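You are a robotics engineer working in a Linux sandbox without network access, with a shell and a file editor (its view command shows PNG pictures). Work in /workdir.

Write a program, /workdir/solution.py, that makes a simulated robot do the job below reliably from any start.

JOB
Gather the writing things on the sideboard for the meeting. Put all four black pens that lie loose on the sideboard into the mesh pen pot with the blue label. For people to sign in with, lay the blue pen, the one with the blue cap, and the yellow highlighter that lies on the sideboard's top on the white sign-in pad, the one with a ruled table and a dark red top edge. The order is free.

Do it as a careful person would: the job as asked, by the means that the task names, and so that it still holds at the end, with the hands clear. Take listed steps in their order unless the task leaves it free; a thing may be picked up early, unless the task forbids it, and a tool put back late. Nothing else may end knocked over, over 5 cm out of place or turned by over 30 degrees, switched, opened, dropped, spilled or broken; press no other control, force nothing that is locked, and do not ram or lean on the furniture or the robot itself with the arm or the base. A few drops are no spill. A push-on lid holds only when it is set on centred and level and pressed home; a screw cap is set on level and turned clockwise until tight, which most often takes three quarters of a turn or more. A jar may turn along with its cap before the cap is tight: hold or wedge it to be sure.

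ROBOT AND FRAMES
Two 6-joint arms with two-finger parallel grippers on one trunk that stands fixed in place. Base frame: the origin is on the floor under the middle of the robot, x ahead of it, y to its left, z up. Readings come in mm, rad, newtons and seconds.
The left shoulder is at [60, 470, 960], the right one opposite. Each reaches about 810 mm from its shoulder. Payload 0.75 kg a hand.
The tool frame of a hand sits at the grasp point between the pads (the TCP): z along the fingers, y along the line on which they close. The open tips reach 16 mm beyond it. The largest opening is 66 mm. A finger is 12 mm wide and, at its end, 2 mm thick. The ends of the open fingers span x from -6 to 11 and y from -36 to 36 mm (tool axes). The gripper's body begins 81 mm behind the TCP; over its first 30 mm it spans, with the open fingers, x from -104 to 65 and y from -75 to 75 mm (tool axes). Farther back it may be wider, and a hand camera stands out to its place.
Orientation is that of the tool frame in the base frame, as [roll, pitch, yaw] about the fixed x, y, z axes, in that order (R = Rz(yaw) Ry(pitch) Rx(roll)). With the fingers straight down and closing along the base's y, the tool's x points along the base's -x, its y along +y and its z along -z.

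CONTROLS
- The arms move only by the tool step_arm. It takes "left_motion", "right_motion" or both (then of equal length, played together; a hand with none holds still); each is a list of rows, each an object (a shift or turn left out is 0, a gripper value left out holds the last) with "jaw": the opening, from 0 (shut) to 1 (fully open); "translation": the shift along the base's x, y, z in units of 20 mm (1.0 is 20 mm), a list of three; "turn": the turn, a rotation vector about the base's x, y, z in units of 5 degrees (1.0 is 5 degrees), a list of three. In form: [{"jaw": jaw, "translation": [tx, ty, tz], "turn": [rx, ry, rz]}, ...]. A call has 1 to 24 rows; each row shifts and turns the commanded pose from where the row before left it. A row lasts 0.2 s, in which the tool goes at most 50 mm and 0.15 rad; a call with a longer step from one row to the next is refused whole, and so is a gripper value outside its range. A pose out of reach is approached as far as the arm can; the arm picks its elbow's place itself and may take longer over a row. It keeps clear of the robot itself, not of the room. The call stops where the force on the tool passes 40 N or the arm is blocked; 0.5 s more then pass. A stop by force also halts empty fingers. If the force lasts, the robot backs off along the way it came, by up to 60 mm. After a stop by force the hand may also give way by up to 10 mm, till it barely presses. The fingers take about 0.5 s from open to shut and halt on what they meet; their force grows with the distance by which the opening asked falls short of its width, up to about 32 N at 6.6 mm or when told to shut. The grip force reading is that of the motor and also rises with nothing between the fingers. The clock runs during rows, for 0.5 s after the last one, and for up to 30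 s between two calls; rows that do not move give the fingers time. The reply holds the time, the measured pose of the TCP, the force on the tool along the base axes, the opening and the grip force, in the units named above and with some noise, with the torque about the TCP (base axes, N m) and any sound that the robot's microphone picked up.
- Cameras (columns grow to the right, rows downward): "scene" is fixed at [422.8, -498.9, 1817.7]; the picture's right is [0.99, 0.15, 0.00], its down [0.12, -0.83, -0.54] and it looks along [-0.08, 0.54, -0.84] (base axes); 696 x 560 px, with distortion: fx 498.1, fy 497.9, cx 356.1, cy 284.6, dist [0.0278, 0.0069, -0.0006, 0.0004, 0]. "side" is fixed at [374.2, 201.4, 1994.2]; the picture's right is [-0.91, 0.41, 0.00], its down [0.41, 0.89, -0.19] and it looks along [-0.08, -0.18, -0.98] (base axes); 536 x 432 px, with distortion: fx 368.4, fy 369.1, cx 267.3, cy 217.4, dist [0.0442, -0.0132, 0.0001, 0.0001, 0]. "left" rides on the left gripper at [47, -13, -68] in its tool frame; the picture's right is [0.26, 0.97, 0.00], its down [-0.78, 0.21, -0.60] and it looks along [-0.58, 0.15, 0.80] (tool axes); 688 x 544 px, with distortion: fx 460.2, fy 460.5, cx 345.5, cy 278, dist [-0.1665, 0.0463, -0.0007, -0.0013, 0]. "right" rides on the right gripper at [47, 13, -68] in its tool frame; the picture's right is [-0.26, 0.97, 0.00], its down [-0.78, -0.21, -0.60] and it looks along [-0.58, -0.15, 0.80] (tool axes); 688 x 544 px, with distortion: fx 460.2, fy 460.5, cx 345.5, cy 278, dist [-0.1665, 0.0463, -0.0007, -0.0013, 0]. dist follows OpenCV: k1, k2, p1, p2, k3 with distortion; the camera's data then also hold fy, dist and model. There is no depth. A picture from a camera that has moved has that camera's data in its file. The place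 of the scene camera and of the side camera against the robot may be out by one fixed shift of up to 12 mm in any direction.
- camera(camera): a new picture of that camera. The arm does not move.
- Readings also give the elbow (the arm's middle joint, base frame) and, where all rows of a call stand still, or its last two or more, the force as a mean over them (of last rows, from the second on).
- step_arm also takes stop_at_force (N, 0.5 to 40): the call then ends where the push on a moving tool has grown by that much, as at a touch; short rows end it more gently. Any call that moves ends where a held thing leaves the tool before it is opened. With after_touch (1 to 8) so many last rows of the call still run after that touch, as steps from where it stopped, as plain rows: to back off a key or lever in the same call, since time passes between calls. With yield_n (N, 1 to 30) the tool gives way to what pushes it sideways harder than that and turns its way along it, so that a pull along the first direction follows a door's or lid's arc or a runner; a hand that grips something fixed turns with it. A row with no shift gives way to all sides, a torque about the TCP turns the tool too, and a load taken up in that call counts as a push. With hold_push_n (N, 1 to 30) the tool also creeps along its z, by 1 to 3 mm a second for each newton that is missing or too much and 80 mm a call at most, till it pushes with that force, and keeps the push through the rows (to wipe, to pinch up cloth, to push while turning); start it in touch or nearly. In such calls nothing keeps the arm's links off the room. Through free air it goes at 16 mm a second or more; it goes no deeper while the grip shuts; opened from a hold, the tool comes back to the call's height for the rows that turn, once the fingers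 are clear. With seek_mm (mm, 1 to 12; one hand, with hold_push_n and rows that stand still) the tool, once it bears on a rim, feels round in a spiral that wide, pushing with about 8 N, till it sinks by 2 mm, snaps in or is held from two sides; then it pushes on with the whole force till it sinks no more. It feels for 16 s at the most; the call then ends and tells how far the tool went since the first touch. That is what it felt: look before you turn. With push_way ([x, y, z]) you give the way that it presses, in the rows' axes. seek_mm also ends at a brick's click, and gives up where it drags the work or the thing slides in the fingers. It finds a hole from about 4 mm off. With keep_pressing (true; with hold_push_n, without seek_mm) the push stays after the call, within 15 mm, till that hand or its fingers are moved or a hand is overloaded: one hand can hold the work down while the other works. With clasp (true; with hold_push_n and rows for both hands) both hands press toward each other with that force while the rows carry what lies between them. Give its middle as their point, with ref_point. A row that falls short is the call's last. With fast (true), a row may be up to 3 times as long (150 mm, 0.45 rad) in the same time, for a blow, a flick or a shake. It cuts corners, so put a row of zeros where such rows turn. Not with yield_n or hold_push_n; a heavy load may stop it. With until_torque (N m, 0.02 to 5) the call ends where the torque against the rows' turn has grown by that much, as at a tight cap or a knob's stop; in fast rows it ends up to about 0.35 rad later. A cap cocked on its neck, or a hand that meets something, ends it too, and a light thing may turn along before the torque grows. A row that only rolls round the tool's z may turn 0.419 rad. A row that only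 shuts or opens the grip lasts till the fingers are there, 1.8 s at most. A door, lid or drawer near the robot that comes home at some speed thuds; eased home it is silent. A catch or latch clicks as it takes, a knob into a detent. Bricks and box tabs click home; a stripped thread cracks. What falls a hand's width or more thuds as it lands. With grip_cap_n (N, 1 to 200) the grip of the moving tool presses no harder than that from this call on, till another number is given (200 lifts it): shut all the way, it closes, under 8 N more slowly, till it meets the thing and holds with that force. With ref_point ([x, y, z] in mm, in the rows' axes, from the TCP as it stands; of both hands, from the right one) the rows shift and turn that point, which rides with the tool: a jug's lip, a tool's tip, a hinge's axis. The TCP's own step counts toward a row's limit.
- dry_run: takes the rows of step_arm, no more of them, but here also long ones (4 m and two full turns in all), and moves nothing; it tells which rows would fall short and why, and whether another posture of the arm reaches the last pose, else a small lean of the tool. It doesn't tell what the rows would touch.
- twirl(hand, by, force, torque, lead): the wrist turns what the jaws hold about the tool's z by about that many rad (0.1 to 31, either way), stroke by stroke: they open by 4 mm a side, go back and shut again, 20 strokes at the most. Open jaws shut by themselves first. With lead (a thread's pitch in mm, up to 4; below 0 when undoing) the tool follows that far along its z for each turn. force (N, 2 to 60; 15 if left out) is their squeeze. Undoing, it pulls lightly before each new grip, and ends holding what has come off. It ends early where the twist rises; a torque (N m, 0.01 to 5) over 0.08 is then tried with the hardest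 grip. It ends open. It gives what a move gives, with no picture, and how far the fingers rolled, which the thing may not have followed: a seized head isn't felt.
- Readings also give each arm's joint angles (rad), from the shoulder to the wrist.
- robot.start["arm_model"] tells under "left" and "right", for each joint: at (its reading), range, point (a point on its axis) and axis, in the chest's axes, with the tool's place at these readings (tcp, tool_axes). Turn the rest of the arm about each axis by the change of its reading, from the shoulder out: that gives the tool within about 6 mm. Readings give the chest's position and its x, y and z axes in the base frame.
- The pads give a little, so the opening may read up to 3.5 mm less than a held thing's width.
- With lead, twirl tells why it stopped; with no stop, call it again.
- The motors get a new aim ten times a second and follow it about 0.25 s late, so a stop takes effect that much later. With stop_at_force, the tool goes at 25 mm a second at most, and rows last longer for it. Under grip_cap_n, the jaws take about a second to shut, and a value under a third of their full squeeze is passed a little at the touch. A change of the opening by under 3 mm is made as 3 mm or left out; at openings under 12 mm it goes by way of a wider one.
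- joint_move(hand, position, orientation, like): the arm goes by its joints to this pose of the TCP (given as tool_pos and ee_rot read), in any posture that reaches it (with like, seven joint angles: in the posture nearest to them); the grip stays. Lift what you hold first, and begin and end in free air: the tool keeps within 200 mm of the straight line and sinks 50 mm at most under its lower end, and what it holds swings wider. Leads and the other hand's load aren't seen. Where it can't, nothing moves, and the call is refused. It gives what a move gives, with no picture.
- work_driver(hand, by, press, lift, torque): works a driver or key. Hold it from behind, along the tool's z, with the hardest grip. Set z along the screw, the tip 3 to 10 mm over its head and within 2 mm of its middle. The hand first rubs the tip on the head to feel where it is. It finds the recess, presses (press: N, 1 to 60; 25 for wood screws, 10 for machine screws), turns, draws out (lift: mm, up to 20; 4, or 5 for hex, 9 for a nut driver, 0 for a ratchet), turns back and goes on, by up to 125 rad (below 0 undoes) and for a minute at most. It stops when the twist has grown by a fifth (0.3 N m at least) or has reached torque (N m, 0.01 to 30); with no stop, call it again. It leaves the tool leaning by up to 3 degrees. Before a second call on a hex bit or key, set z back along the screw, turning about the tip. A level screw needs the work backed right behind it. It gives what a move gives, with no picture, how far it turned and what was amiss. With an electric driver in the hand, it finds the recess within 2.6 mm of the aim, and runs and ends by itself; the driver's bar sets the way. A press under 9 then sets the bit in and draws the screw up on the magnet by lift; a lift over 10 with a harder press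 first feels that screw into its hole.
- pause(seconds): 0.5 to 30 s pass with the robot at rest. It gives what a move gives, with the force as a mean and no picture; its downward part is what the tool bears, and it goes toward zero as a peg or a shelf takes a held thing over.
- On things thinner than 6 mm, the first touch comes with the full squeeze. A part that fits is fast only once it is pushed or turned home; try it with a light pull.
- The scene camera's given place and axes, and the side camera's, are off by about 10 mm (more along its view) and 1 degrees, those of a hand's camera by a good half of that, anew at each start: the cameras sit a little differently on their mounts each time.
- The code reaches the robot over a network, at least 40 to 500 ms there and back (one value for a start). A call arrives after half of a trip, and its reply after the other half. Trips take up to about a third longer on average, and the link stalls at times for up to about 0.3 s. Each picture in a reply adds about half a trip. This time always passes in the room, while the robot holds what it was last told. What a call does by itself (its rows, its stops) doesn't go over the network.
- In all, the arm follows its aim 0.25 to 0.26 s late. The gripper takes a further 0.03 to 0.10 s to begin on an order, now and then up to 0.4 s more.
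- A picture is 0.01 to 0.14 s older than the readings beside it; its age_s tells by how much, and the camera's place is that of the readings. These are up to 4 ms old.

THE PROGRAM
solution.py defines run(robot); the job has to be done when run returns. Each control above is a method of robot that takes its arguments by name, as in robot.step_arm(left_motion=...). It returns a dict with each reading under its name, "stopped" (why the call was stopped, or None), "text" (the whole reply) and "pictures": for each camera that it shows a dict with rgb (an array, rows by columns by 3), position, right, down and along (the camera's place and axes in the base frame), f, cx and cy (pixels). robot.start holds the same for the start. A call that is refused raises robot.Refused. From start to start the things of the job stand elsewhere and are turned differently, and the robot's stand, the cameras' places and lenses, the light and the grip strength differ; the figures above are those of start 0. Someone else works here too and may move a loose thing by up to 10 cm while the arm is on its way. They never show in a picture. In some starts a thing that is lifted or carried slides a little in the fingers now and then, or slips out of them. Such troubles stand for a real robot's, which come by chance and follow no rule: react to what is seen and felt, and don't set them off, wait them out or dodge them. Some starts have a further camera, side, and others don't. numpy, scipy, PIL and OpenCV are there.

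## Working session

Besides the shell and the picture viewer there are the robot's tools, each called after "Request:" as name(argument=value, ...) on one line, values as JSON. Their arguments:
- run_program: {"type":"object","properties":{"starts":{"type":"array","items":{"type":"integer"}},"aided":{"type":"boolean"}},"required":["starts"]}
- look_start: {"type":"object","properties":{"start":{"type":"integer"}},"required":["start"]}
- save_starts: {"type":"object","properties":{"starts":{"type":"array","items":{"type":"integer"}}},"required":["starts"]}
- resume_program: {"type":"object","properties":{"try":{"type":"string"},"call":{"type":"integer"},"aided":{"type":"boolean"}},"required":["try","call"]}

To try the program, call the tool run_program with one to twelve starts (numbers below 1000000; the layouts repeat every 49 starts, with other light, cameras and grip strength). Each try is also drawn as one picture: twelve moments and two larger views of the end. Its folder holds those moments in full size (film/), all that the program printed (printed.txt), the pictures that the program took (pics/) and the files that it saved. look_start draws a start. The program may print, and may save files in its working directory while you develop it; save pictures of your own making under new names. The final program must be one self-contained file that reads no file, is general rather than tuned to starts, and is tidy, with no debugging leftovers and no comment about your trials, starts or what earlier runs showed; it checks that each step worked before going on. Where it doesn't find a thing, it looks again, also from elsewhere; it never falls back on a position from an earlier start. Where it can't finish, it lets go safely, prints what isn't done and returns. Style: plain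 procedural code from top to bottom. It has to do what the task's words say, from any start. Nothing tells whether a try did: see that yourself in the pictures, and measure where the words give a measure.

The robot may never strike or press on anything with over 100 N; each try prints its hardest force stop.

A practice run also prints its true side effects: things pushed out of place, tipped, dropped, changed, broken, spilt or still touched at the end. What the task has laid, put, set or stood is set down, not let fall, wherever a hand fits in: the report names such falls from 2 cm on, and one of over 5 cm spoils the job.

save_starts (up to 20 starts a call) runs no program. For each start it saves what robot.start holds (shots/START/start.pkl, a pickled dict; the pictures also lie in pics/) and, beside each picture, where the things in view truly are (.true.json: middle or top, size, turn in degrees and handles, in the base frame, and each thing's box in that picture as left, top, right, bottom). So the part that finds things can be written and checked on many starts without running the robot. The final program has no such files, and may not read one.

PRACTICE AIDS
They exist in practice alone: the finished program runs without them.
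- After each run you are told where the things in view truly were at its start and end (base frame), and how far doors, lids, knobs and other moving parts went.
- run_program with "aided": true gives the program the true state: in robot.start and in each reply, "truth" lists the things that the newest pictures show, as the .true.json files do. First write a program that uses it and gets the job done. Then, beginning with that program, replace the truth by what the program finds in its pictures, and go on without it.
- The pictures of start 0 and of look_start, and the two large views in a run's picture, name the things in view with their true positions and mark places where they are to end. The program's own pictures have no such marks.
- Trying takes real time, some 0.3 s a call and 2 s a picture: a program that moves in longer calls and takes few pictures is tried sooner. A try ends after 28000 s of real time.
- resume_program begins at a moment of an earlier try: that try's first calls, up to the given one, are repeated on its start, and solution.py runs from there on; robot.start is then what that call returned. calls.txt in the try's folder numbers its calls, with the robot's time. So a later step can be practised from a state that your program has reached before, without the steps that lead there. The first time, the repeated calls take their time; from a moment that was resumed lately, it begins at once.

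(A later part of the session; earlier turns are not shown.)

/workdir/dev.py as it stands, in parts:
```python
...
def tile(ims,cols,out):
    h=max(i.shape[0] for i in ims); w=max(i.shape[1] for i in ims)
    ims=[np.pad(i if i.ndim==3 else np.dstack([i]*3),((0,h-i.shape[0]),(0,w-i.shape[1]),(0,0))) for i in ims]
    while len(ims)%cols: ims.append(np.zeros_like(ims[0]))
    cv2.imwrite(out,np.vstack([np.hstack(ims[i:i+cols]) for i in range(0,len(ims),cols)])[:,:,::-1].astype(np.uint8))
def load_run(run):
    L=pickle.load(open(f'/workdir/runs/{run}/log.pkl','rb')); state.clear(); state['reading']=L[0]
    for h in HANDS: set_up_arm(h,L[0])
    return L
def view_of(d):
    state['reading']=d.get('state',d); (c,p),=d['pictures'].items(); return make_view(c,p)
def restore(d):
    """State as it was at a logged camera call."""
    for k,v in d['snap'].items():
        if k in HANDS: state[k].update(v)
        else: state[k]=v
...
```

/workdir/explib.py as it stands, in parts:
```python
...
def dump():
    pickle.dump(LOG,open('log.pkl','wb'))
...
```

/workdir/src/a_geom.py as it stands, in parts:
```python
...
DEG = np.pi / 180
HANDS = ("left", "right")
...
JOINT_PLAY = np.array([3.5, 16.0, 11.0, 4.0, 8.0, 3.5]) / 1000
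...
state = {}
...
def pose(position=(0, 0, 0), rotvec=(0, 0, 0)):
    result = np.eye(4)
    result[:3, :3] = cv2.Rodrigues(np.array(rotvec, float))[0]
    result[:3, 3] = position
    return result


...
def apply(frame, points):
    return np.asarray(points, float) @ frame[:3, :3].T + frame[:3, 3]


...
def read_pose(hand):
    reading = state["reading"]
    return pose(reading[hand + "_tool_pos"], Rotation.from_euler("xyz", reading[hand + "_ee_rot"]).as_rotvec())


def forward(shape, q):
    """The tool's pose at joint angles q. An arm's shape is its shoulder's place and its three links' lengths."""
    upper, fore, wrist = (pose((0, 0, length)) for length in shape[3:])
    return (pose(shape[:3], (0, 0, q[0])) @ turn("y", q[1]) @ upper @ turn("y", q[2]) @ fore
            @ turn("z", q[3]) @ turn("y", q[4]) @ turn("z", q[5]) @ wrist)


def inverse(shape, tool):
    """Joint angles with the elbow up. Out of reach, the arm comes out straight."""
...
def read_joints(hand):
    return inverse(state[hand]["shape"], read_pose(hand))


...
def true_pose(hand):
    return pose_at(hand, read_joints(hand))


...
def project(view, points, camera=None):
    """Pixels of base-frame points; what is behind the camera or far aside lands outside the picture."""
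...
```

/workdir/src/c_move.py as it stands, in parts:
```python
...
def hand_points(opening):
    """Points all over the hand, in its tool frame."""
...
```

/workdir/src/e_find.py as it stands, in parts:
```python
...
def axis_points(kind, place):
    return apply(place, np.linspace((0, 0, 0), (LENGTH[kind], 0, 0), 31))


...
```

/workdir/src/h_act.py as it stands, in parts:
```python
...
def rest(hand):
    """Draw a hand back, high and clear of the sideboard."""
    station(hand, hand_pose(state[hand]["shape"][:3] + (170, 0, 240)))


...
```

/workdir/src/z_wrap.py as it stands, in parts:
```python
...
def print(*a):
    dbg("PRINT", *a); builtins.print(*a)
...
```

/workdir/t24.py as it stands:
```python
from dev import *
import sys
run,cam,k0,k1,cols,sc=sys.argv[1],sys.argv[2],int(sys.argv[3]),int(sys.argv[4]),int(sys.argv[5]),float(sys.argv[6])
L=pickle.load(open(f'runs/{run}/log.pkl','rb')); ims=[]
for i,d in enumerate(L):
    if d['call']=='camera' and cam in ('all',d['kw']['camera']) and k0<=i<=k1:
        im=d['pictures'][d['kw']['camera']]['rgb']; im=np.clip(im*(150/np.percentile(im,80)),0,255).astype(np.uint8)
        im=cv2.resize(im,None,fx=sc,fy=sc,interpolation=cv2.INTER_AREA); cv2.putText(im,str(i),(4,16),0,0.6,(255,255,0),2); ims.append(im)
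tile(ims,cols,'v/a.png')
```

```bash
cd /workdir && cat > t45.py <<'EOF'
from dev import *
run=sys.argv[1]; ids=[int(a) for a in sys.argv[2:]]
L=load_run(run); ims=[]
for i in ids:
    restore(L[i]); v=view_of(L[i]); im=v['rgb'].astype(float); im=np.clip(im*150/np.percentile(im,80),0,255)
    im[v['free']<0.5]=im[v['free']<0.5]*0.6+(100,0,0); im=im.astype(np.uint8)
    h=v.get('hand')
    if h and state[h]['tips'] is not None:
        for p in state[h]['tips']: cv2.circle(im,tuple(p.astype(int)),3,(0,255,0),-1)
    for t in state['things']:
        px=project(v,axis_points(t['kind'],t['place']))[[0,-1]].astype(int); cv2.line(im,tuple(px[0]),tuple(px[1]),(0,255,255),1)
    cv2.putText(im,str(i),(4,16),0,0.6,(255,255,0),2); ims.append(im)
tile(ims,2,'v/a.png')
EOF
python t45.py 011_start37 48 64 66 97; python - <<'EOF'
import pickle,numpy as np
np.set_printoptions(linewidth=200,suppress=True,precision=3)
L=pickle.load(open('/workdir/runs/011_start0/log.pkl','rb'))
for i in (19,21,22):
    d=L[i]; print(i,d['text'][:900]); 
    print(len(d['kw']['right_motion']))
L=pickle.load(open('/workdir/runs/011_start37/log.pkl','rb'))
print(L[128]['text'][:900], L[128]['kw'])
EOF
grep "^\[12[5-9]\|^\[13[01]" runs/011_start37/out.txt | cut -c1-220
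```

```text
19 t: 38.3
left_tool_pos: [237.2, 501.3, 1204.7]
left_ee_rot: [-3.108, 0.06, 3.109]
left_contact_force: [7.4, 0.1, 7.4]
left_ft_torque: [-0.01, -0.24, -0.03]
left_opening: 65.9
left_finger_force: 0.0
left_joint angles: [-0.229, -0.49, 0.0, 1.532, 0.054, 2.051, -0.236]
left_elbow: [-27.0, 450.0, 1253.1]
right_tool_pos: [380.4, -123.6, 1114.5]
right_ee_rot: [3.14, -0.004, -2.395]
right_contact_force: [-17.5, -19.5, -14.5]
right_ft_torque: [-0.21, 0.28, 0.07]
right_opening: 65.9
right_finger_force: 0.0
right_joint angles: [0.824, 0.51, 0.0, 0.644, 0.002, 1.991, 0.077]
right_elbow: [195.1, -323.9, 1193.0]
right joints allow a turn about the tool's z of: [2.967, -3.142]
chest position: [-0.0, 0.1, 960.1]
chest axes: [[1.0, 0.0, 0.0], [0.0, 1.0, 0.0], [0.0, 0.0, 1.0]]
16
21 t: 41.9
left_tool_pos: [236.8, 501.3, 1204.5]
left_ee_rot: [-3.106, 0.059, 3.11]
left_contact_force: [6.7, -0.2, 5.0]
left_ft_torque: [-0.01, -0.19, -0.02]
left_opening: 65.9
left_finger_force: 0.0
left_joint angles: [-0.229, -0.492, 0.0, 1.534, 0.054, 2.051, -0.236]
left_elbow: [-27.0, 450.0, 1253.1]
right_tool_pos: [304.5, -17.6, 1000.2]
right_ee_rot: [-2.759, 0.328, 3.122]
right_contact_force: [-7.7, -24.9, -6.5]
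right_ft_torque: [0.29, -0.02, 0.24]
right_opening: 65.9
right_finger_force: 0.0
right_joint angles: [1.23, 0.869, 0.0, 0.473, -0.466, 2.04, 1.15]
right_elbow: [149.2, -218.0, 1107.9]
right joints allow a turn about the tool's z of: [1.745, -4.189]
chest position: [-0.0, 0.1, 960.1]
chest axes: [[1.0, 0.0, 0.0], [0.0, 1.0, 0.0], [0.0, 0.0, 1.0]]
10
22 t: 46.8
left_tool_pos: [236.3, 501.3, 1204.5]
left_ee_rot: [-3.107, 0.058, 3.11]
left_contact_force: [5.6, 0.9, 3.4]
left_ft_torque: [-0.01, -0.14, -0.03]
left_opening: 65.9
left_finger_force: 0.1
left_joint angles: [-0.229, -0.492, 0.0, 1.536, 0.054, 2.053, -0.236]
left_elbow: [-27.0, 450.1, 1251.9]
right_tool_pos: [237.6, -438.9, 1208.8]
right_ee_rot: [-3.088, -0.007, 3.096]
right_contact_force: [9.1, 3.1, 10.6]
right_ft_torque: [0.0, -0.33, -0.07]
right_opening: 65.9
right_finger_force: 0.0
right_joint angles: [0.229, -0.442, 0.0, 1.484, -0.059, 2.122, 0.243]
right_elbow: [-13.1, -487.0, 1257.0]
right joints allow a turn about the tool's z of: [2.793, -3.142]
chest position: [-0.0, 0.1, 960.1]
chest axes: [[1.0, 0.0, 0.0], [0.0, 1.0, 0.0], [0.0, 0.0, 1.0]]
20
t: 279.7
left_tool_pos: [222.5, 468.8, 1210.7]
left_ee_rot: [-3.07, -0.037, 3.098]
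left_contact_force: [1.3, 0.1, 0.7]
left_ft_torque: [-0.01, -0.01, 0.01]
left_opening: 66.0
left_finger_force: 0.1
left_joint angles: [-0.073, -0.478, 0.0, 1.503, 0.08, 2.161, -0.073]
left_elbow: [-25.0, 464.0, 1253.9]
right_tool_pos: [551.6, -256.3, 1005.5]
right_ee_rot: [2.96, -0.07, 0.011]
right_contact_force: [-22.6, -11.4, -7.3]
right_ft_torque: [0.03, -0.21, 0.07]
right_opening: 66.0
right_finger_force: 0.2
right_joint angles: [0.482, 0.73, 0.0, 0.649, -0.197, 1.78, -2.705]
right_elbow: [276.3, -357.0, 1144.1]
right joints allow a turn about the tool's z of: [5.76, -0.349]
chest position: [0.1, -0.1, 959.9]
chest axes: [[1.0, 0.0, 0.0], [0.0, 1.0, 0.0], [0.0, 0.0, 1.0]]
stops so far: 1, the hardest at 40 N
stopped in row 3 (right hand): the force on the tool passed its limit at 40 N (the readings are {'right_motion': [{'translation': [0.007386948407940963, 0.05288214235177975, 1.4481213916429057], 'turn': [0.17813930941706535, -0.898021471776342, 0.11057482993216758], 'jaw': 1.0}, {'translation': [-0.06427725709720562, 0.014219443506763695, 1.439245766877093], 'turn': [0.18317970587526047, -0.8823179439522462, 0.10736355700969553]}, {'translation': [-0.13465938925559157, -0.025054407346655694, 1.4357176560371272], 'turn': [0.18898698231738428, -0.8732348149545534, 0.10496615630386466]}, {}]}
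[126 t278]    move right [ -10.3 -189.6   97.3] err [  0.6   0.7 -10.5] dq [  5  49 -51 -13  42  -2] F [14  8  8] open 66.0
[127 t278]    pots [(array([-104., -276.]), False), (array([ 144., -148.]), False)]
[127 t278]   notice right black 0.84 [ -48.4 -154.9    4.7] 1|black 0.84 [ -62.5 -166.5    4.7] 1 known 7
[128 t278]    ! stopped in row 3 (right hand): the force on the tool passed its limit at 40 N (the readings are from after the stop); the commanded pose is now the measured one []
[128 t280] PRINT Trying again, as the right arm was stopped in row 3 (right hand): the force on the tool passed its limit at 40 N (the readings are from after the stop); the commanded pose is now the measured one.
[128 t280] PLAN ('right', 'black 0.84 [ -48.4 -154.9    4.7] 1', 'pad', 'black 0.84 [-31.5 -84.   12.7] 0', 0.35, 108, array([ 0., 22., -7.]))
[130 t290]    move right [-136.2 -136.2   72. ] err [-0.8 -0.3 -7.1] dq [  1  28 -21   6  34  -8] F [14 14  1] open 66.0
[131 t290]    pots [(array([-104., -276.]), False), (array([ 144., -148.]), True)]
[131 t290]   notice right black 0.79 [ -41.1 -190.1    4.7] -1|black 0.42 [ -29.9 -204.3    4.7] -2|black 0.29 [ -61.1 -163.6    4.7] 5 known 6
```

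View /workdir/v/a.png

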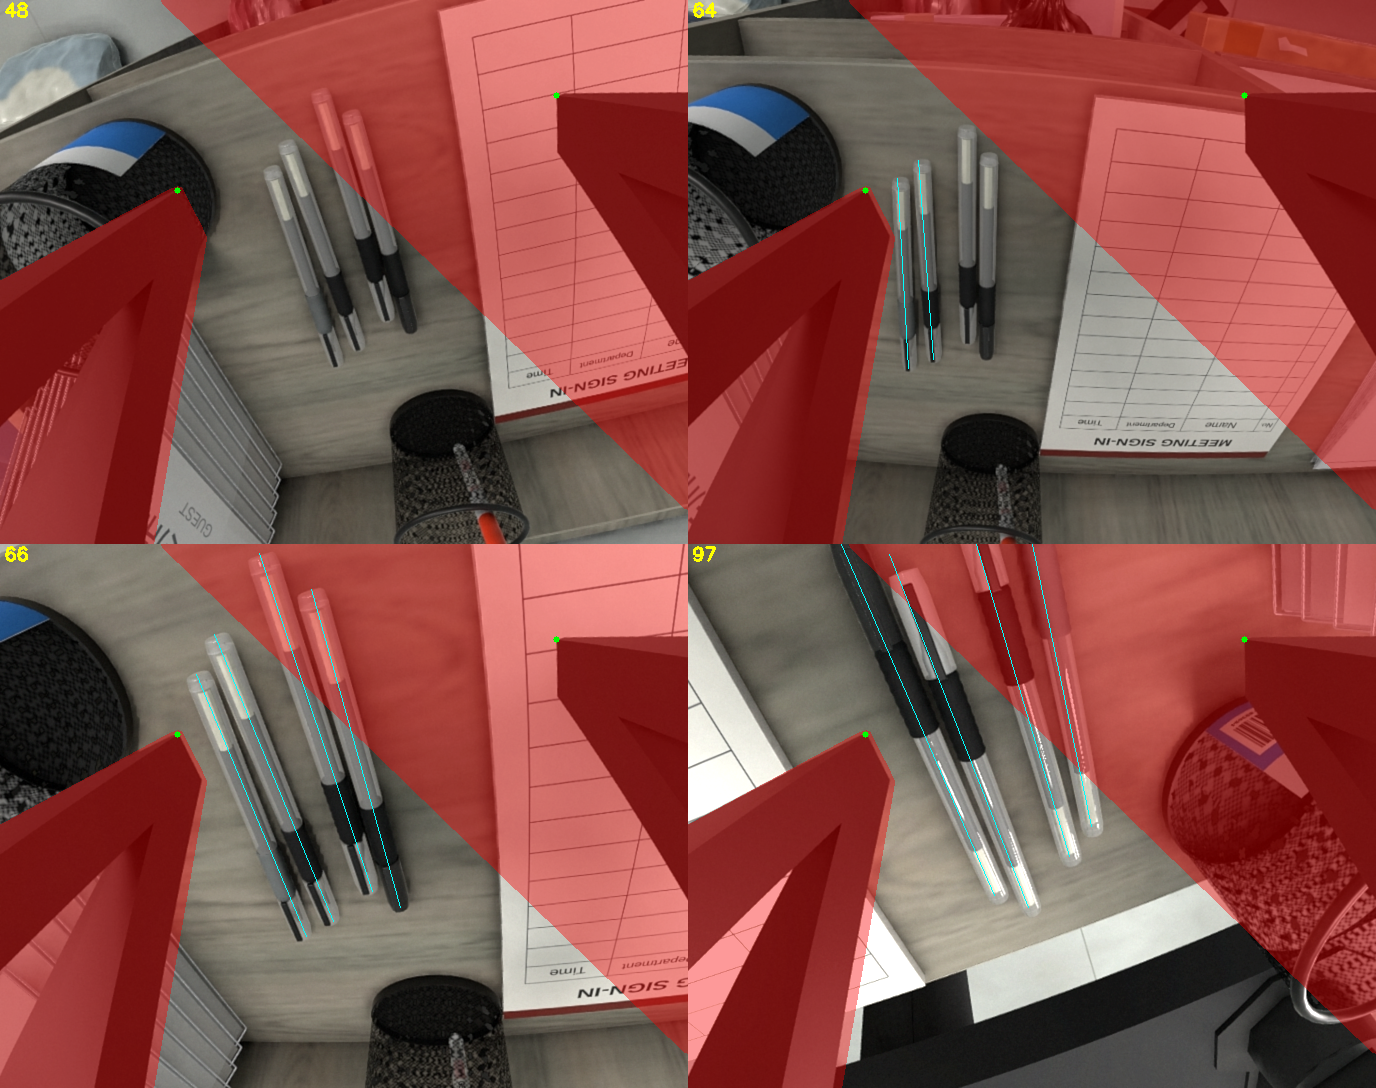

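```bash
cd /workdir && cat > t46.py <<'EOF'
from dev import *
L=load_run('011_start0'); restore(L[20]); state['reading']=L[19]
st=read_pose('right'); cur=st.copy()
for r in L[21]['kw']['right_motion']:
    t=np.array(r.get('translation',(0,0,0)))*20; w=np.array(r.get('turn',(0,0,0)))*5*DEG
    cur=pose(cur[:3,3]+t,w)@pose(-cur[:3,3])@cur
    print(cur[:3,3],inverse(state['right']['shape'],cur))
state['reading']=L[21]; print(read_pose('right')[:3,3],read_joints('right'),state['right']['errors'],state['right']['play'])
print(L[21]['text'][-600:])
print(state['right']['limits'].T)
ps=None
EOF
python t46.py; python t24.py 011_start0 all 0 30 4 0.5
```

```text
[ 375.55 -110.71 1100.96] [ 0.87  0.74  0.43 -0.05  1.99  0.2 ]
[ 369.9   -98.27 1087.88] [ 0.91  0.78  0.42 -0.1   2.    0.32]
[ 363.2   -85.77 1074.7 ] [ 0.96  0.82  0.4  -0.15  2.    0.44]
[ 355.61  -73.53 1061.74] [ 1.    0.86  0.38 -0.2   2.01  0.57]
[ 347.33  -61.86 1049.28] [ 1.05  0.9   0.37 -0.25  2.01  0.69]
[ 338.01  -50.26 1036.78] [ 1.09  0.93  0.35 -0.3   2.01  0.81]
[ 328.09  -39.3  1024.81] [ 1.14  0.97  0.33 -0.35  2.02  0.93]
[ 317.14  -28.51 1012.83] [ 1.18  1.01  0.32 -0.4   2.02  1.05]
[ 305.93  -18.63 1001.64] [ 1.22  1.05  0.3  -0.45  2.02  1.17]
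[ 305.93  -18.63 1001.64] [ 1.22  1.05  0.3  -0.45  2.02  1.17]
[ 304.5  -17.6 1000.2] [ 1.23  1.07  0.28 -0.47  2.04  1.15] [0. 0. 0. 0. 0. 0. 0. 0. 0. 0. 0. 0. 0. 0. 0. 0. 0. 0.] [ 0.    0.02 -0.01 -0.   -0.01  0.  ]
g: 65.9
left_finger_force: 0.0
left_joint angles: [-0.229, -0.492, 0.0, 1.534, 0.054, 2.051, -0.236]
left_elbow: [-27.0, 450.0, 1253.1]
right_tool_pos: [304.5, -17.6, 1000.2]
right_ee_rot: [-2.759, 0.328, 3.122]
right_contact_force: [-7.7, -24.9, -6.5]
right_ft_torque: [0.29, -0.02, 0.24]
right_opening: 65.9
right_finger_force: 0.0
right_joint angles: [1.23, 0.869, 0.0, 0.473, -0.466, 2.04, 1.15]
right_elbow: [149.2, -218.0, 1107.9]
right joints allow a turn about the tool's z of: [1.745, -4.189]
chest position: [-0.0, 0.1, 960.1]
chest axes: [[1.0, 0.0, 0.0], [0.0, 1.0, 0.0], [0.0, 0.0, 1.0]]
[[-3.05 -1.62  0.3  -3.05  0.25 -3.05]
 [ 3.05  1.42  2.91  3.05  2.2   3.05]]
```

View /workdir/runs/011_start0/film.png

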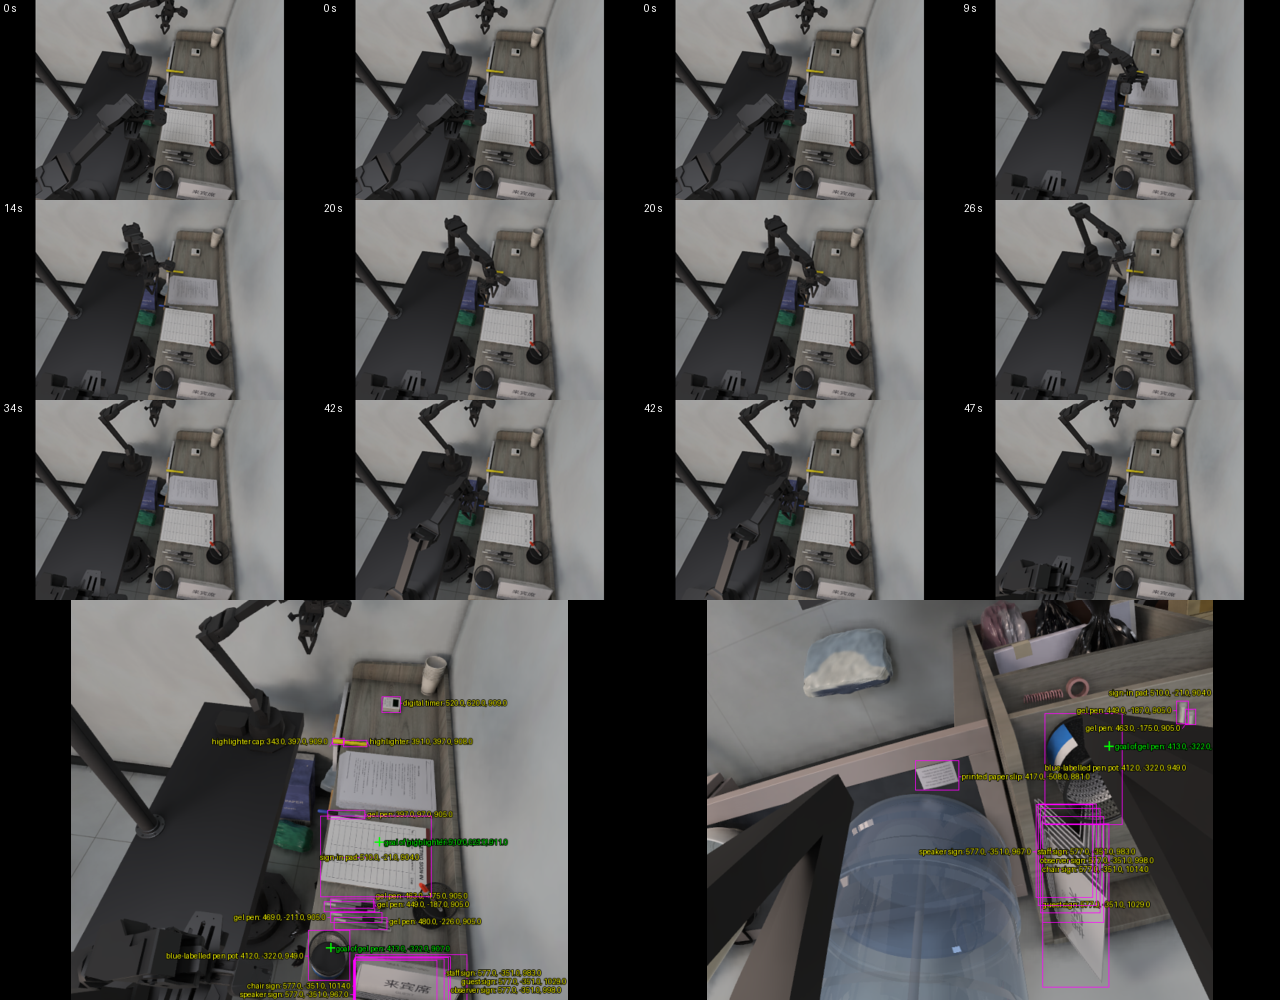

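```bash
cd /workdir && grep -n -B32 -A28 "isn't in the fingers" runs/011_start38/out.txt | cut -c1-220
```

```text
59-[56 t113]    jaw right 0 9.3 21.4
60-[57 t113]       TRUE gel pen [ -61 -168   31] y90 t91
61-[57 t115]    move right [ -29.3 -168.1   43. ] err [0.4 0.5 0.2] dq [  0   9 -18   1  17   1] F [ 1  0 -8] open 9.3
62-[58 t115]       TRUE gel pen [ -61 -168   46] y90 t91; speaker sign [  67 -330   67] y-90 t0
63-[58 t117]    move right [ -28.9 -167.6   57.6] err [0.3 0.9 0.6] dq [ 1  2 -5  1  2 -6] F [ 0  0 -9] open 9.3
64-[59 t117]       TRUE gel pen [-94 -84  46] y89 t90
65-[59 t118]    move right [-60.1 -82.4  57.6] err [-2.5  0.1  2.2] dq [  9 -18  30 -18 -16  18] F [-10 -11  -1] open 9.3
66-[60 t118]       TRUE gel pen [-92 -85  41] y89 t91
67-[60 t120]    move right [-60.1 -82.4  53.5] err [ 0.4 -1.1  0.1] dq [-3 -2  3  3 -1  0] F [-20 -20  -5] open 9.3
68-[61 t120]       TRUE gel pen [-90 -83  29] y90 t91
69-[61 t121]    move right [-60.1 -82.4  42.5] err [ 1.6  0.5 -0.6] dq [-2  3 -4  3 -4 -7] F [4 3 6] open 9.3
70-[62 t121]       TRUE gel pen [-91 -83  24] y90 t90
71-[62 t123]    move right [-60.1 -82.4  33.5] err [0.8 1.  3.1] dq [  1   4 -18  -2  11  -6] F [14 13  4] open 9.3
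72-[63 t123]       TRUE gel pen [-92 -83  13] y90 t90
73-[63 t124]    move right [-60.1 -82.4  25. ] err [0.3 0.3 0.8] dq [ 0  0 -3  1  1 -2] F [16 19  7] open 9.3
74-[64 t125]    jaw right 17.4 17.3 0.0
75-[65 t127]    move right [-59.  -82.9  70.9] err [ 0.5  0.4 -4.9] dq [ -1  17 -16   2  11  -1] F [-20 -20  -6] open 17.3
76-[66 t129]    move right [-148.   -72.8  104.4] err [-2.2  0.3 -6.4] dq [ 5  4 14 -4 -5  8] F [18 19  4] open 65.9
77-[67 t129]    pots [(array([-108., -286.]), False), (array([ 144., -148.]), True)]
78-[67 t129]   notice right black 0.84 [-91.2 -83.5  12.7] 0|black 0.26 [ -48.8 -149.7    4.7] -2 known 6
79-[67 t129] PLAN ('right', 'black 0.85 [ -40.5 -190.4    4.7] 0', 'pad', 'black 0.85 [-91.5 -60.   12.7] 0', -0.05, 108, array([180., -15.,   0.]))
80-[69 t139]    move right [ -36.1 -180.6  104.5] err [ 1.9 -3.2 17.5] dq [  -1   57 -156  -17  139  -37] F [0 0 3] open 65.9
81-[70 t139]    pots [(array([-108., -286.]), False), (array([ 144., -148.]), False)]
82-[70 t139]   notice right black 0.87 [ -47.7 -158.     4.7] 0|black 0.83 [ -42.5 -191.4    4.7] 0|black 0.66 [ -31.9 -206.2    4.7] -2 known 6
83-[71 t141]    jaw right 16.52039024796801 16.3 0.1
84-[72 t143]    move right [  -2.8 -190.    46.2] err [ -1.5  -1.9 -18.3] dq [-3 25 12  5 -7 -1] F [22 14  1] open 16.3
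85-[73 t145]    move right [  -2.8 -190.    37.2] err [-0.9  2.1  0.1] dq [ 4  2 -4  1  4  1] F [20 12  0] open 16.3
86-[74 t146]    move right [  -2.8 -190.    29.2] err [-0.7 -1.8 -3.2] dq [  0  -3  17  -8 -13   4] F [9 7 4] open 16.3
87-[75 t148]    move right [  -2.8 -190.    14.7] err [0.2 1.1 8.6] dq [ -1 -14  -4   7   4   2] F [2 2 7] open 16.3
88-[76 t149]    jaw right 0 0.0 16.3
89-[77 t151]    jaw right 20 19.8 0.0
90-[78 t153]    move right [  -2.6 -188.3   63.9] err [ 0.5 -0.6 -3.6] dq [ 0 12 -9 -5 10  5] F [ 0  0 -9] open 19.8
91:[78 t153] PRINT Trying again, as the black pen isn't in the fingers.
92-[80 t161]    move right [-139.6 -146.7  173.6] err [ 3.   4.  18.1] dq [   2  159 -328    1  254   -2] F [ 1 -1 -4] open 65.9
93-[81 t161]    pots [(array([-108., -286.]), True), (array([ 144., -148.]), True)]
94-[81 t161]   notice right black 0.93 [ -44.7 -157.5    4.7] 0|black 0.76 [ -39.4 -193.5    4.7] 0|black 0.51 [ -28.5 -206.3    4.7] -1 known 6
95-[81 t161] PLAN ('right', 'black 0.76 [ -39.4 -193.5    4.7] 0', 'pad', 'black 0.76 [-91.5 -60.   12.7] 0', -0.15, 108, array([ 0., 15.,  0.]))
96-[82 t165]    move right [-139.2 -178.5  103.3] err [ -2.7  -3.8 -12. ] dq [ -6   6  29   7 -14 -11] F [14 11  4] open 65.9
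97-[83 t165]    pots [(array([-108., -286.]), False), (array([ 144., -148.]), True)]
98-[83 t165]   notice right black 0.99 [ -44.7 -157.5    4.7] 0|black 0.89 [ -39.7 -193.5    4.7] 0|black 0.63 [ -29.  -206.1    4.7] -1 known 6
99-[84 t168]    jaw right 15.216862930143604 15.7 0.0
100-[85 t170]    move right [   1.7 -191.4   46.7] err [ 0.3 -2.   2.7] dq [-7 -3 -4 11  7 -7] F [-20 -11  -4] open 15.7
101-[86 t172]    move right [   1.7 -191.4   37.7] err [-2.5  1.7 -3.5] dq [  5  -3  16  -1 -12   1] F [-7 -4  1] open 15.7
102-[87 t173]    move right [   1.7 -191.4   29.7] err [ 1.5 -3.4  0.9] dq [-7 -1 -1  2  2 -4] F [0 2 6] open 15.7
103-[88 t175]    move right [   1.7 -191.4   13.7] err [-1.1  1.4  1.2] dq [ 5 -1 -2 -5  4  4] F [10  5 13] open 15.7
104-[89 t176]    jaw right 0 9.9 21.1
105-[90 t176]       TRUE gel pen [ -43 -187   24] y90 t91
106-[90 t178]    move right [   0.8 -189.7   39.9] err [-2.8  2.7 -6.2] dq [4 9 1 7 3 1] F [ 0  0 -8] open 9.6
107-[91 t178]       TRUE gel pen [ -40 -185   50] y90 t90
108-[91 t179]    move right [  -2. -187.   57.] err [2.7 1.5 2.7] dq [  0  10 -25   1  12  -3] F [-1 -1 -9] open 9.6
109-[92 t179]       TRUE gel pen [-92 -61  46] y92 t89
110-[92 t181]    move right [-50.1 -60.   57. ] err [-1.6 -0.6  0.3] dq [  8 -15  30 -22 -16   5] F [-20 -21  -7] open 9.6
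111-[93 t181]       TRUE gel pen [-89 -60  44] y90 t90
112-[93 t182]    move right [-50.1 -60.   52.7] err [ 0.9 -0.6  1.3] dq [-2  3 -9  2  7  2] F [-20 -20  -7] open 9.6
113-[94 t182]       TRUE gel pen [-92 -61  25] y90 t90
114-[94 t184]    move right [-50.1 -60.   41.7] err [-1.4 -0.4 -7.3] dq [ 2 10  4 -2  2  3] F [22 22  5] open 9.6
115-[95 t184]       TRUE gel pen [-90 -61  19] y90 t90
116-[95 t185]    move right [-50.1 -60.   32.7] err [ 0.1 -1.1 -3.8] dq [-2  7 -1  3  3 -5] F [24 25  3] open 9.6
117-[96 t185]       TRUE gel pen [-91 -61  14] y90 t90
118-[96 t186]    move right [-50.1 -60.   24.2] err [-0.8 -0.9 -0.4] dq [-1 -7 14  2 -7  1] F [24 23  2] open 9.6
119-[97 t188]    jaw right 17.4 17.6 0.0
```

```bash
cd /workdir && cat > t47.py <<'EOF'
from dev import *
L=load_run(sys.argv[1]); hand=sys.argv[2]; cur=read_pose(hand); shape=state[hand]['shape']
for i,d in enumerate(L):
    if d['call']=='step_arm' and hand+'_motion' in d['kw']:
        for r in d['kw'][hand+'_motion']:
            t=np.array(r.get('translation',(0,0,0)))*20; w=np.array(r.get('turn',(0,0,0)))*5*DEG
            cur=pose(cur[:3,3]+t,w)@pose(-cur[:3,3])@cur
        state['reading']=d; m=read_pose(hand)
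        if d['stopped']: cur=m
        if i<int(sys.argv[3]): print(i,len(d['kw'][hand+'_motion']),(cur[:3,3]-m[:3,3]).round(1),((inverse(shape,cur)-inverse(shape,m))*1000).round().astype(int),inverse(shape,m).round(2),'reach' in d['text'])
EOF
python t47.py 011_start38 right 112
```

```text
3 13 [-4.3  1.5 -1.9] [ 25 -18  19 -16  -5  12] [-0.03 -0.3   1.35  0.02  2.1  -0.02] False
19 17 [4.  3.8 0.5] [  5   8 -11 -18 -17   4] [ 0.94  0.7   0.57 -0.31  1.79 -0.32] False
21 9 [-4.9 -1.5 13.9] [  7 -35   5 -12 -12   4] [ 0.51  0.54  0.63  0.31  1.85 -0.02] False
23 12 [-2.7  0.9 12.4] [ 12 -37  23 -18 -37  13] [ 0.63  0.4   1.07 -0.03  1.31 -1.  ] False
25 10 [-1.2 -2.7  9.1] [  7 -18  -1 -15   5  21] [ 1.21  0.3   1.19 -0.5   1.5   0.45] False
27 11 [3.5 4.5 3.2] [ -2  18 -37   6  12   1] [ 0.97  0.61  0.98 -0.25  1.12  1.28] False
29 5 [0.5 4.1 4.8] [   1   62 -132   -5   67  -29] [ 1.24  0.93  0.42 -0.56  1.66  1.33] False
31 8 [1.4 2.4 6.2] [  2  -2 -11  -6  -6  11] [ 1.07 -0.01  1.64 -0.23  0.93  0.97] False
33 15 [-4.3  0.2 -0.2] [ 17 -19  14 -14  -5   7] [ 0.08 -0.27  1.29 -0.01  2.1   0.13] False
45 18 [-0.5  2.7  2.7] [  4  10 -26   0  11   5] [0.8  0.83 0.45 0.1  1.72 0.87] False
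47 5 [-4.5 -4.8 15.4] [  1 -37   7  -6   6   5] [ 0.71  0.63  0.73 -0.04  1.8   0.74] False
49 4 [ 3.6  1.5 11.8] [  1 -12 -18 -11   3   7] [ 0.83  0.49  1.26 -0.31  1.29  0.89] False
51 2 [ 4.   1.2 11.5] [ -1 -11 -18  -8   2   5] [ 0.84  0.49  1.26 -0.31  1.29  0.89] False
52 6 [6.4 3.8 2. ] [  1  34 -64  -6  33   4] [ 0.64  0.79  0.9  -0.28  1.3   0.68] False
53 3 [4.6 6.1 2. ] [  9  21 -39 -14   8  12] [ 0.65  0.82  0.87 -0.29  1.3   0.69] False
54 3 [ 2.7  4.8 20.4] [  8 -20 -28 -11  13  15] [ 0.65  0.82  0.93 -0.3   1.26  0.7 ] False
55 4 [2.6 4.4 0.8] [  6  19 -34  -4  18   9] [ 0.65  0.81  0.96 -0.3   1.22  0.72] False
56 2 [2.5 4.3 0.9] [  6  19 -35  -6  19  10] [ 0.65  0.81  0.96 -0.3   1.22  0.72] False
57 6 [ 3.4  4.8 25. ] [  6 -21 -42  -7  19   2] [ 0.65  0.8   0.89 -0.3   1.31  0.7 ] False
58 2 [ 3.1  3.9 24.4] [  5 -18 -43  -8  20   6] [ 0.65  0.8   0.84 -0.29  1.35  0.68] False
59 5 [5.1 4.2 4.3] [  1  41 -89  -6  43  -8] [ 0.81  0.94  0.58 -0.32  1.5   0.83] False
60 2 [6.2 3.4 3.7] [ -3  44 -94  -1  45 -15] [ 0.8   0.96  0.57 -0.3   1.5   0.82] False
61 4 [ 2.4  4.3 -2. ] [  6  35 -57 -11  28   1] [ 0.8   0.96  0.6  -0.3   1.46  0.82] False
62 3 [ 1.9  3.6 11.3] [  5   1 -36  -9  16   7] [ 0.8   0.97  0.62 -0.31  1.45  0.83] False
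63 3 [ 2.3  2.2 10.2] [  1  -2 -28  -5  13  10] [ 0.8   0.96  0.66 -0.31  1.41  0.84] False
64 2 [ 1.5  3.  10.1] [  4  -2 -28  -6  14   9] [ 0.8   0.96  0.66 -0.31  1.41  0.85] False
65 4 [1.3 3.2 3.2] [  4  23 -53  -7  27  -1] [ 0.8   0.99  0.48 -0.3   1.57  0.8 ] False
66 5 [-1.8  0.6 19.4] [  3 -19 -32   1  26   6] [ 0.84  0.79  0.69 -0.04  1.66  0.87] False
68 24 [2.9 2.  1. ] [  2 -21  36  -7 -50   7] [ 0.69  0.83  0.57 -0.28  1.7  -1.86] False
69 7 [1.7 1.3 3. ] [  0 -27  40   1 -48   9] [ 0.66  0.84  0.58 -0.37  1.67 -2.52] False
71 2 [1.3 2.  3.2] [  1 -27  38   3 -47   9] [ 0.66  0.84  0.58 -0.38  1.67 -2.52] False
72 4 [ 1.9  5.1 21.2] [  3 -46  19   6 -40   5] [ 0.54  0.81  0.91 -0.17  1.22 -2.54] False
73 3 [ 1.8  5.3 21.3] [  7 -47  21  -4 -44  11] [ 0.55  0.79  0.92 -0.17  1.2  -2.53] False
74 5 [3.4 3.  6.5] [ -1 -15  10   4 -33   7] [ 0.54  0.79  0.96 -0.18  1.16 -2.52] False
75 3 [ 2.4  3.1 -2.3] [  0  -2  14   5 -37   5] [ 0.54  0.79  0.96 -0.17  1.14 -2.52] False
76 2 [ 2.4  2.8 -2.7] [  0   0  13   5 -35   4] [ 0.54  0.79  0.97 -0.17  1.14 -2.52] False
77 2 [ 2.5  2.5 -2.8] [  0  -1  15   2 -37   6] [ 0.54  0.79  0.96 -0.17  1.14 -2.52] False
78 6 [ 2.7  3.4 25.7] [  0 -47   7   7 -33  -3] [ 0.54  0.78  0.86 -0.17  1.26 -2.53] False
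79 24 [-1.   4.1  0.7] [ 12   9 -17 -11   5  14] [ 0.69  0.78  0.45 -0.09  1.93  0.16] False
80 6 [-2.   1.3  8.1] [  4   3 -36   2  20   8] [ 0.72  0.78  0.4  -0.03  2.04  0.74] False
82 5 [-0.2  2.7 13.6] [ 10 -20 -13 -13   6  14] [ 0.73  0.39  1.37 -0.21  1.2   0.8 ] False
84 2 [-0.1  2.6 14.2] [  8 -17 -20  -8  14   9] [ 0.73  0.39  1.37 -0.22  1.2   0.81] False
85 7 [2.  2.9 0.1] [  5  14 -24  -7  11   8] [ 0.53  0.8   0.87 -0.16  1.24  0.59] False
86 4 [ 1.5  2.6 -3. ] [  7  16 -18 -14   7  14] [ 0.54  0.8   0.91 -0.17  1.19  0.6 ] False
87 3 [ 1.8  2.5 -3.8] [  7  18 -17 -16   5  18] [ 0.53  0.81  0.91 -0.17  1.19  0.6 ] False
88 4 [ 1.1  4.6 -5. ] [ 10  19 -16 -11   2  14] [ 0.54  0.82  0.95 -0.18  1.14  0.62] False
89 2 [ 0.9  4.2 -5. ] [  9  20 -19 -11   7  14] [ 0.54  0.82  0.95 -0.18  1.14  0.62] False
90 6 [ 4.6  3.6 25.9] [  5 -22 -40 -10  18   5] [ 0.55  0.81  0.9  -0.17  1.21  0.61] False
91 2 [ 2.   2.1 23.2] [  5 -26 -25 -11  10   7] [ 0.55  0.81  0.81 -0.17  1.29  0.59] False
92 6 [2.9 3.2 4.1] [  3  29 -66  -7  33   5] [ 0.8   0.99  0.51 -0.24  1.45  0.82] False
93 2 [3.7 1.8 2.5] [ -2  27 -58  -1  27  -3] [ 0.79  1.    0.49 -0.22  1.46  0.83] False
94 2 [ 2.   2.9 22. ] [  3 -19 -32  -7  12   2] [ 0.79  1.01  0.54 -0.22  1.41  0.83] False
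95 2 [ 3.9  1.6 25.7] [ -1 -27 -28  -6   8   7] [ 0.79  1.    0.57 -0.22  1.38  0.83] False
96 2 [ 3.2  4.3 26.1] [  4 -22 -38  -9  13   6] [ 0.79  0.99  0.61 -0.22  1.35  0.84] False
97 2 [ 3.1  4.  25.1] [  3 -11 -58  -5  33   1] [ 0.79  0.98  0.63 -0.22  1.33  0.85] False
98 4 [0.9 2.2 3. ] [  3  19 -45  -6  23   3] [ 0.79  1.02  0.38 -0.21  1.53  0.8 ] False
99 5 [-1.3 -0.3 19.1] [  1 -24 -22   1  15   6] [ 0.87  0.9   0.5  -0.04  1.75  0.9 ] False
101 7 [3.  1.5 8.4] [  0 -10  -9 -11  -5  17] [ 0.84  0.23  1.69 -0.56  0.88  1.15] False
103 2 [3.1 1.9 8.9] [  1  -6 -17  -7   5  14] [ 0.84  0.23  1.69 -0.57  0.87  1.15] False
104 2 [ 3.   2.6 12.7] [  1 -10 -24  -2   8   6] [ 0.84  0.22  1.65 -0.55  0.91  1.13] False
105 7 [2.5 1.4 1.5] [  3  10 -20  -8   7  11] [ 0.53  0.73  0.88 -0.24  1.21  0.64] False
106 3 [2.1 4.1 1.7] [  8  11 -22 -10   9  14] [ 0.53  0.73  1.05 -0.27  1.05  0.68] False
107 3 [3.8 4.6 3.1] [  7  12 -28  -9   7  16] [ 0.53  0.73  1.02 -0.26  1.04  0.68] False
108 4 [ 2.   2.3 -2.6] [  5  18 -22  -9  13  11] [ 0.53  0.74  1.07 -0.28  1.01  0.7 ] False
109 3 [ 3.3  1.8 -2.9] [  3  18 -21  -9   7  13] [ 0.53  0.76  1.08 -0.27  0.99  0.7 ] False
110 2 [ 3.   2.3 -2.8] [  3  18 -21  -8   6  14] [ 0.53  0.76  1.08 -0.27  0.99  0.7 ] False
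111 6 [ 3.8  2.7 25.1] [  5 -26 -30 -13  15  11] [ 0.53  0.75  1.02 -0.25  1.06  0.68] False
```

```bash
cd /workdir && cat > mkmoves.py <<'EOF'
from dev import *
import os
out=[]
for run in sys.argv[1:]:
    L=load_run(run); restore(L[-1])
    for hand in HANDS:
        state['reading']=L[0]; cur=read_pose(hand); prev=cur.copy(); moves=[]; first=cur.copy()
        for i,d in enumerate(L):
            if d['call']!='step_arm': continue
            state['reading']=d; m=read_pose(hand)
            if hand+'_motion' in d['kw']:
                if d['stopped']: break
                path=[cur]
                for r in d['kw'][hand+'_motion']:
                    t=np.array(r.get('translation',(0,0,0)))*20; w=np.array(r.get('turn',(0,0,0)))*5*DEG
                    cur=pose(cur[:3,3]+t,w)@pose(-cur[:3,3])@cur; path.append(cur)
                low=apply(true_pose(hand),hand_points(d[hand+'_opening']))[:,2].min()-900
                moves.append(dict(i=i,path=np.array(path),before=prev,after=m,low=low,opening=d[hand+'_opening'],F=np.array(d[hand+'_contact_force'])))
            prev=m
        out.append(dict(run=run,hand=hand,shape=state[hand]['shape'],moves=moves,first=first))
        print(run,hand,len(moves),first[:3,3],Rotation.from_matrix(first[:3,:3]).as_euler('xyz')*1000)
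pickle.dump(out,open('moves.pkl','wb'))
EOF
python mkmoves.py 010_start1 010_start4 010_start16 011_start37 011_start38 011_start34 011_start12 011_start9
```

```text
010_start1 left 31 [ 300.8  469.7 1184.4] [ 3140.    -9. -3140.]
010_start1 right 146 [ 277.3 -220.7 1186.2] [-3135.    -3. -3140.]
010_start4 left 38 [ 301.   469.7 1158.3] [ 3140.    -7. -3140.]
010_start4 right 158 [ 189.2 -707.5 1178. ] [3117.  -16. 3140.]
010_start16 left 31 [ 300.8  469.7 1182.9] [ 3140.    -5. -3140.]
010_start16 right 178 [ 302.1 -289.2 1186.2] [-3140.    -7. -3139.]
011_start37 left 44 [ 300.6  469.8 1182.2] [3140.   -9. 3141.]
011_start37 right 46 [ 309.7 -281.3 1186.3] [-3137.    -3. -3140.]
011_start38 left 48 [ 300.1  470.  1158.1] [ 3141.19    -7.   -3138.  ]
011_start38 right 155 [ 251.7 -144.9 1185.3] [-3133.      -4.    3141.19]
011_start34 left 35 [ 300.9  469.6 1183.5] [ 3141.    -5. -3140.]
011_start34 right 183 [ 272.1 -318.  1186. ] [-3136.    -4.  3140.]
011_start12 left 31 [ 300.5  470.3 1182.8] [-3141.19    -7.   -3141.  ]
011_start12 right 109 [ 298.1 -294.  1186. ] [-3136.      -5.    3141.19]
011_start9 left 30 [ 300.   469.7 1157.8] [ 3141.    -9. -3141.]
011_start9 right 144 [ 267.  -233.4 1185.7] [-3134.    -5.  3141.]
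```

```bash
cd /workdir && cat > t48.py <<'EOF'
from dev import *
D=pickle.load(open('moves.pkl','rb'))
def inv_many(shape,T):
    upper,fore,wrist=shape[3:]
    span=T[:,:3,3]-wrist*T[:,:3,2]-shape[:3]
    bend=np.arccos(np.clip(((span**2).sum(1)-upper**2-fore**2)/(2*upper*fore),-1,1))
    swing=np.arctan2(span[:,1],span[:,0]); lean=np.arctan2(np.hypot(span[:,0],span[:,1]),span[:,2])-np.arctan2(fore*np.sin(bend),upper+fore*np.cos(bend))
    R=Rotation.from_euler('ZY',np.c_[swing,lean+bend]).as_matrix(); rest=R.transpose(0,2,1)@T[:,:3,:3]
    return np.c_[swing,lean,bend,np.arctan2(rest[:,1,2],rest[:,0,2]),np.arccos(np.clip(rest[:,2,2],-1,1)),np.arctan2(rest[:,2,1],-rest[:,2,0])]
def fit(d,verbose=True,usec=True):
    M=[m for m in d['moves'] if len(m['path'])>1]; shape=d['shape']; n=max(len(m['path']) for m in M)
    P=np.array([np.concatenate([m['path'],[m['path'][-1]]*(n-len(m['path']))]) for m in M]); q0=inv_many(shape,np.array([m['before'] for m in M])); q1=inv_many(shape,np.array([m['after'] for m in M]))
    use=np.array([m['low']>14 and np.abs(m['path'][-1]-m['path'][0]).max()>0.01 and (len(m['path'])<25) for m in M])
    J=np.array([[ (forward(shape,q+np.eye(6)[k]*1e-4)[:3,3]-forward(shape,q)[:3,3])/1e-4 for k in range(6)] for q in q1])
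    def predict(x):
        T=P.reshape(-1,4,4).copy()
        if usec: T=pose(x[:3])@T@pose((0,0,0),x[3:6]/1000)
        Q=inv_many(shape,T).reshape(len(M),n,6); play=x[6:12]/1000
        sag=np.zeros_like(Q); a=Q[...,1]; b=a+Q[...,2]; c=b+Q[...,4]*np.cos(Q[...,3])
        sag[...,1]=x[12]*np.sin(a)+x[13]*np.sin(b)+x[16]*np.sin(c); sag[...,2]=x[14]*np.sin(b)+x[17]*np.sin(c); sag[...,4]=x[15]*np.sin(c)
        Q=Q+sag/1000; q=q0.copy()
        for k in range(1,n): q=np.clip(q,Q[:,k]-play,Q[:,k]+play)
        return q
    def res(x): return np.r_[((predict(x)-q1)[use]*1000).ravel()/2,x[:6]/10,(x[6:12]-JOINT_PLAY*1000)/10,x[12:]/20]
    x=least_squares(res,np.r_[np.zeros(6),JOINT_PLAY*1000,np.zeros(6)],loss='soft_l1',diff_step=None,x_scale=1).x
    e=(predict(x)-q1); ce=np.einsum('mk,mkj->mj',e,J)[use]
    if verbose: print(d['run'],d['hand'],use.sum(),'c',x[:6].round(1),'play',x[6:12].round(1),'sag',x[12:].round(0),'rms q',(np.sqrt((e[use]**2).mean(0))*1000).round(1),'xyz',np.sqrt((ce**2).mean(0)).round(1))
    return x,e,use,M,ce
if __name__=='__main__':
  for d in D:
    if d['hand']=='right' or 1: fit(d)
EOF
python t48.py
```

```text
Traceback (most recent call last):
  File "/workdir/t48.py", line 31, in <module>
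    if d['hand']=='right' or 1: fit(d)
                                ~~~^^^
  File "/workdir/t48.py", line 12, in fit
    P=np.array([np.concatenate([m['path'],[m['path'][-1]]*(n-len(m['path']))]) for m in M]); q0=inv_many(shape,np.array([m['before'] for m in M])); q1=inv_many(shape,np.array([m['after'] for m in M]))
                ~~~~~~~~~~~~~~^^^^^^^^^^^^^^^^^^^^^^^^^^^^^^^^^^^^^^^^^^^^^^^^
ValueError: all the input arrays must have same number of dimensions, but the array at index 0 has 3 dimension(s) and the array at index 1 has 1 dimension(s)
```

```bash
cd /workdir && sed -i "s/np.concatenate(\[m\['path'\],\[m\['path'\]\[-1\]\]\*(n-len(m\['path'\]))\])/m['path'][np.minimum(np.arange(n),len(m['path'])-1)]/" t48.py && python t48.py
```

```text
010_start1 left 25 c [-1.9  0.6  2.2 -2.2 -9.4  0.3] play [ 3.8 17.5  9.1  3.9  3.4  4. ] sag [22.  7.  3.  2. 11.  5.] rms q [2.2 4.1 4.3 3.3 4.1 3.6] xyz [0.5 0.6 1.8]
010_start1 right 98 c [ -1.7  -2.7   5.  -11.6  -9.1   0.1] play [ 3.  19.5  7.6  3.2  3.9  4.5] sag [22. 11.  6. -1.  9. -2.] rms q [2.5 3.7 6.3 3.8 5.1 4.3] xyz [0.8 0.7 1.9]
010_start4 left 30 c [ -1.1   0.1   2.7  -0.7 -11.6   0.6] play [ 3.2 20.3  8.   2.1  4.1  3.1] sag [29.  9. -2. -6. -2. 20.] rms q [3.8 6.  9.5 4.  6.8 5.4] xyz [1.4 1.1 2.4]
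010_start4 right 113 c [ 1.3  2.2  3.5 10.4 -9.1 -0.2] play [ 2.8 22.3  8.3  3.5  4.1  3.4] sag [32. -0. 15.  1.  8. -0.] rms q [ 3.4  6.3 10.3  6.1  6.4 11.1] xyz [2.1 1.  2.3]
010_start16 left 24 c [-1.8  0.5  2.8  0.2 -9.6 -0.5] play [ 2.7 17.7  6.3  3.3  6.3  2.1] sag [16.  8.  8.  3. 14. -6.] rms q [4.  3.9 6.9 3.7 5.1 5.2] xyz [0.9 1.1 1.7]
010_start16 right 119 c [-1.7 -1.4  4.2 -9.  -9.6  0.4] play [ 1.9 20.   5.9  2.4  2.6  3.2] sag [20. 11.  9. 11.  5. -9.] rms q [2.8 4.2 6.2 3.6 5.1 4.3] xyz [0.9 0.9 1.6]
011_start37 left 44 c [-0.3  0.8  2.9 -0.5 -9.8 -0.1] play [ 1.9 19.7  7.6  2.5  3.3  3. ] sag [28.  8.  5. -1.  5.  6.] rms q [2.5 3.8 5.2 3.5 4.4 3.3] xyz [0.7 0.5 1.5]
011_start37 right 39 c [ -0.7  -0.1   4.1 -10.5 -11.5  -0.4] play [ 2.4 22.4  8.   3.9  4.   3.2] sag [30.  4.  9.  8.  4. -1.] rms q [2.6 3.3 5.7 2.7 4.1 3.7] xyz [0.8 0.7 1.1]
011_start38 left 35 c [ -1.6   0.5   3.1   1.2 -10.6   1.5] play [ 3.1 18.6  9.1  2.9  2.9  4. ] sag [20. 15.  7.  3. -3. -1.] rms q [4.7 5.5 9.8 5.1 5.9 6.9] xyz [1.2 1.2 2.8]
011_start38 right 103 c [ -1.1  -1.1   4.5 -15.6  -6.5  -1.8] play [ 2.2 18.7  7.2  3.2  4.2  3.3] sag [21.  7.  8.  7.  8.  1.] rms q [ 3.   7.2 11.8  4.3  6.9  5.7] xyz [1.1 1.3 1.9]
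011_start34 left 27 c [-0.7  0.7  1.7 -5.6 -8.8 -2.8] play [ 2.6 20.3  5.9 -3.1  2.2  3.5] sag [30.  3.  5. -9.  5. 11.] rms q [ 4.1  7.1 10.8  4.5  8.3  5.8] xyz [1.4 1.2 2.8]
011_start34 right 125 c [-0.1 -0.8  3.1 -8.4 -8.5 -2.6] play [ 2.9 19.9  8.8  2.4  3.5  3. ] sag [23. 12.  7.  3.  8. -8.] rms q [3.6 5.8 9.3 4.  6.1 5.5] xyz [1.5 1.2 2.7]
011_start12 left 24 c [ -1.5   0.2   3.2   1.5 -11.    0.2] play [ 2.6 16.1  6.7  2.   1.3  3.6] sag [14. 15.  6.  1.  1.  1.] rms q [2.  4.8 7.2 5.1 5.1 5.9] xyz [0.8 0.6 2.3]
011_start12 right 73 c [ -2.7  -2.7   6.4 -10.3 -11.    2.5] play [ 3.2 14.7  7.2  4.5  4.4  3.6] sag [20. 14. 10. -8.  7. -5.] rms q [4.6 4.6 7.6 4.9 5.4 5. ] xyz [1.  1.2 2.3]
011_start9 left 24 c [-1.   0.3  1.6 -1.  -9.7 -0.3] play [ 2.4 18.9  7.4  1.7  3.5  2.6] sag [30.  7.  4.  7.  3.  2.] rms q [3.2 4.6 7.2 5.4 4.4 6.1] xyz [0.8 1.  1.7]
011_start9 right 100 c [ -1.5  -2.    4.4 -12.6  -7.3   1.1] play [ 2.1 17.5  9.6  2.8  3.8  2.9] sag [21. 10.  6.  2.  9.  1.] rms q [2.3 4.8 5.9 3.9 4.2 4.5] xyz [0.9 0.9 1.7]
```

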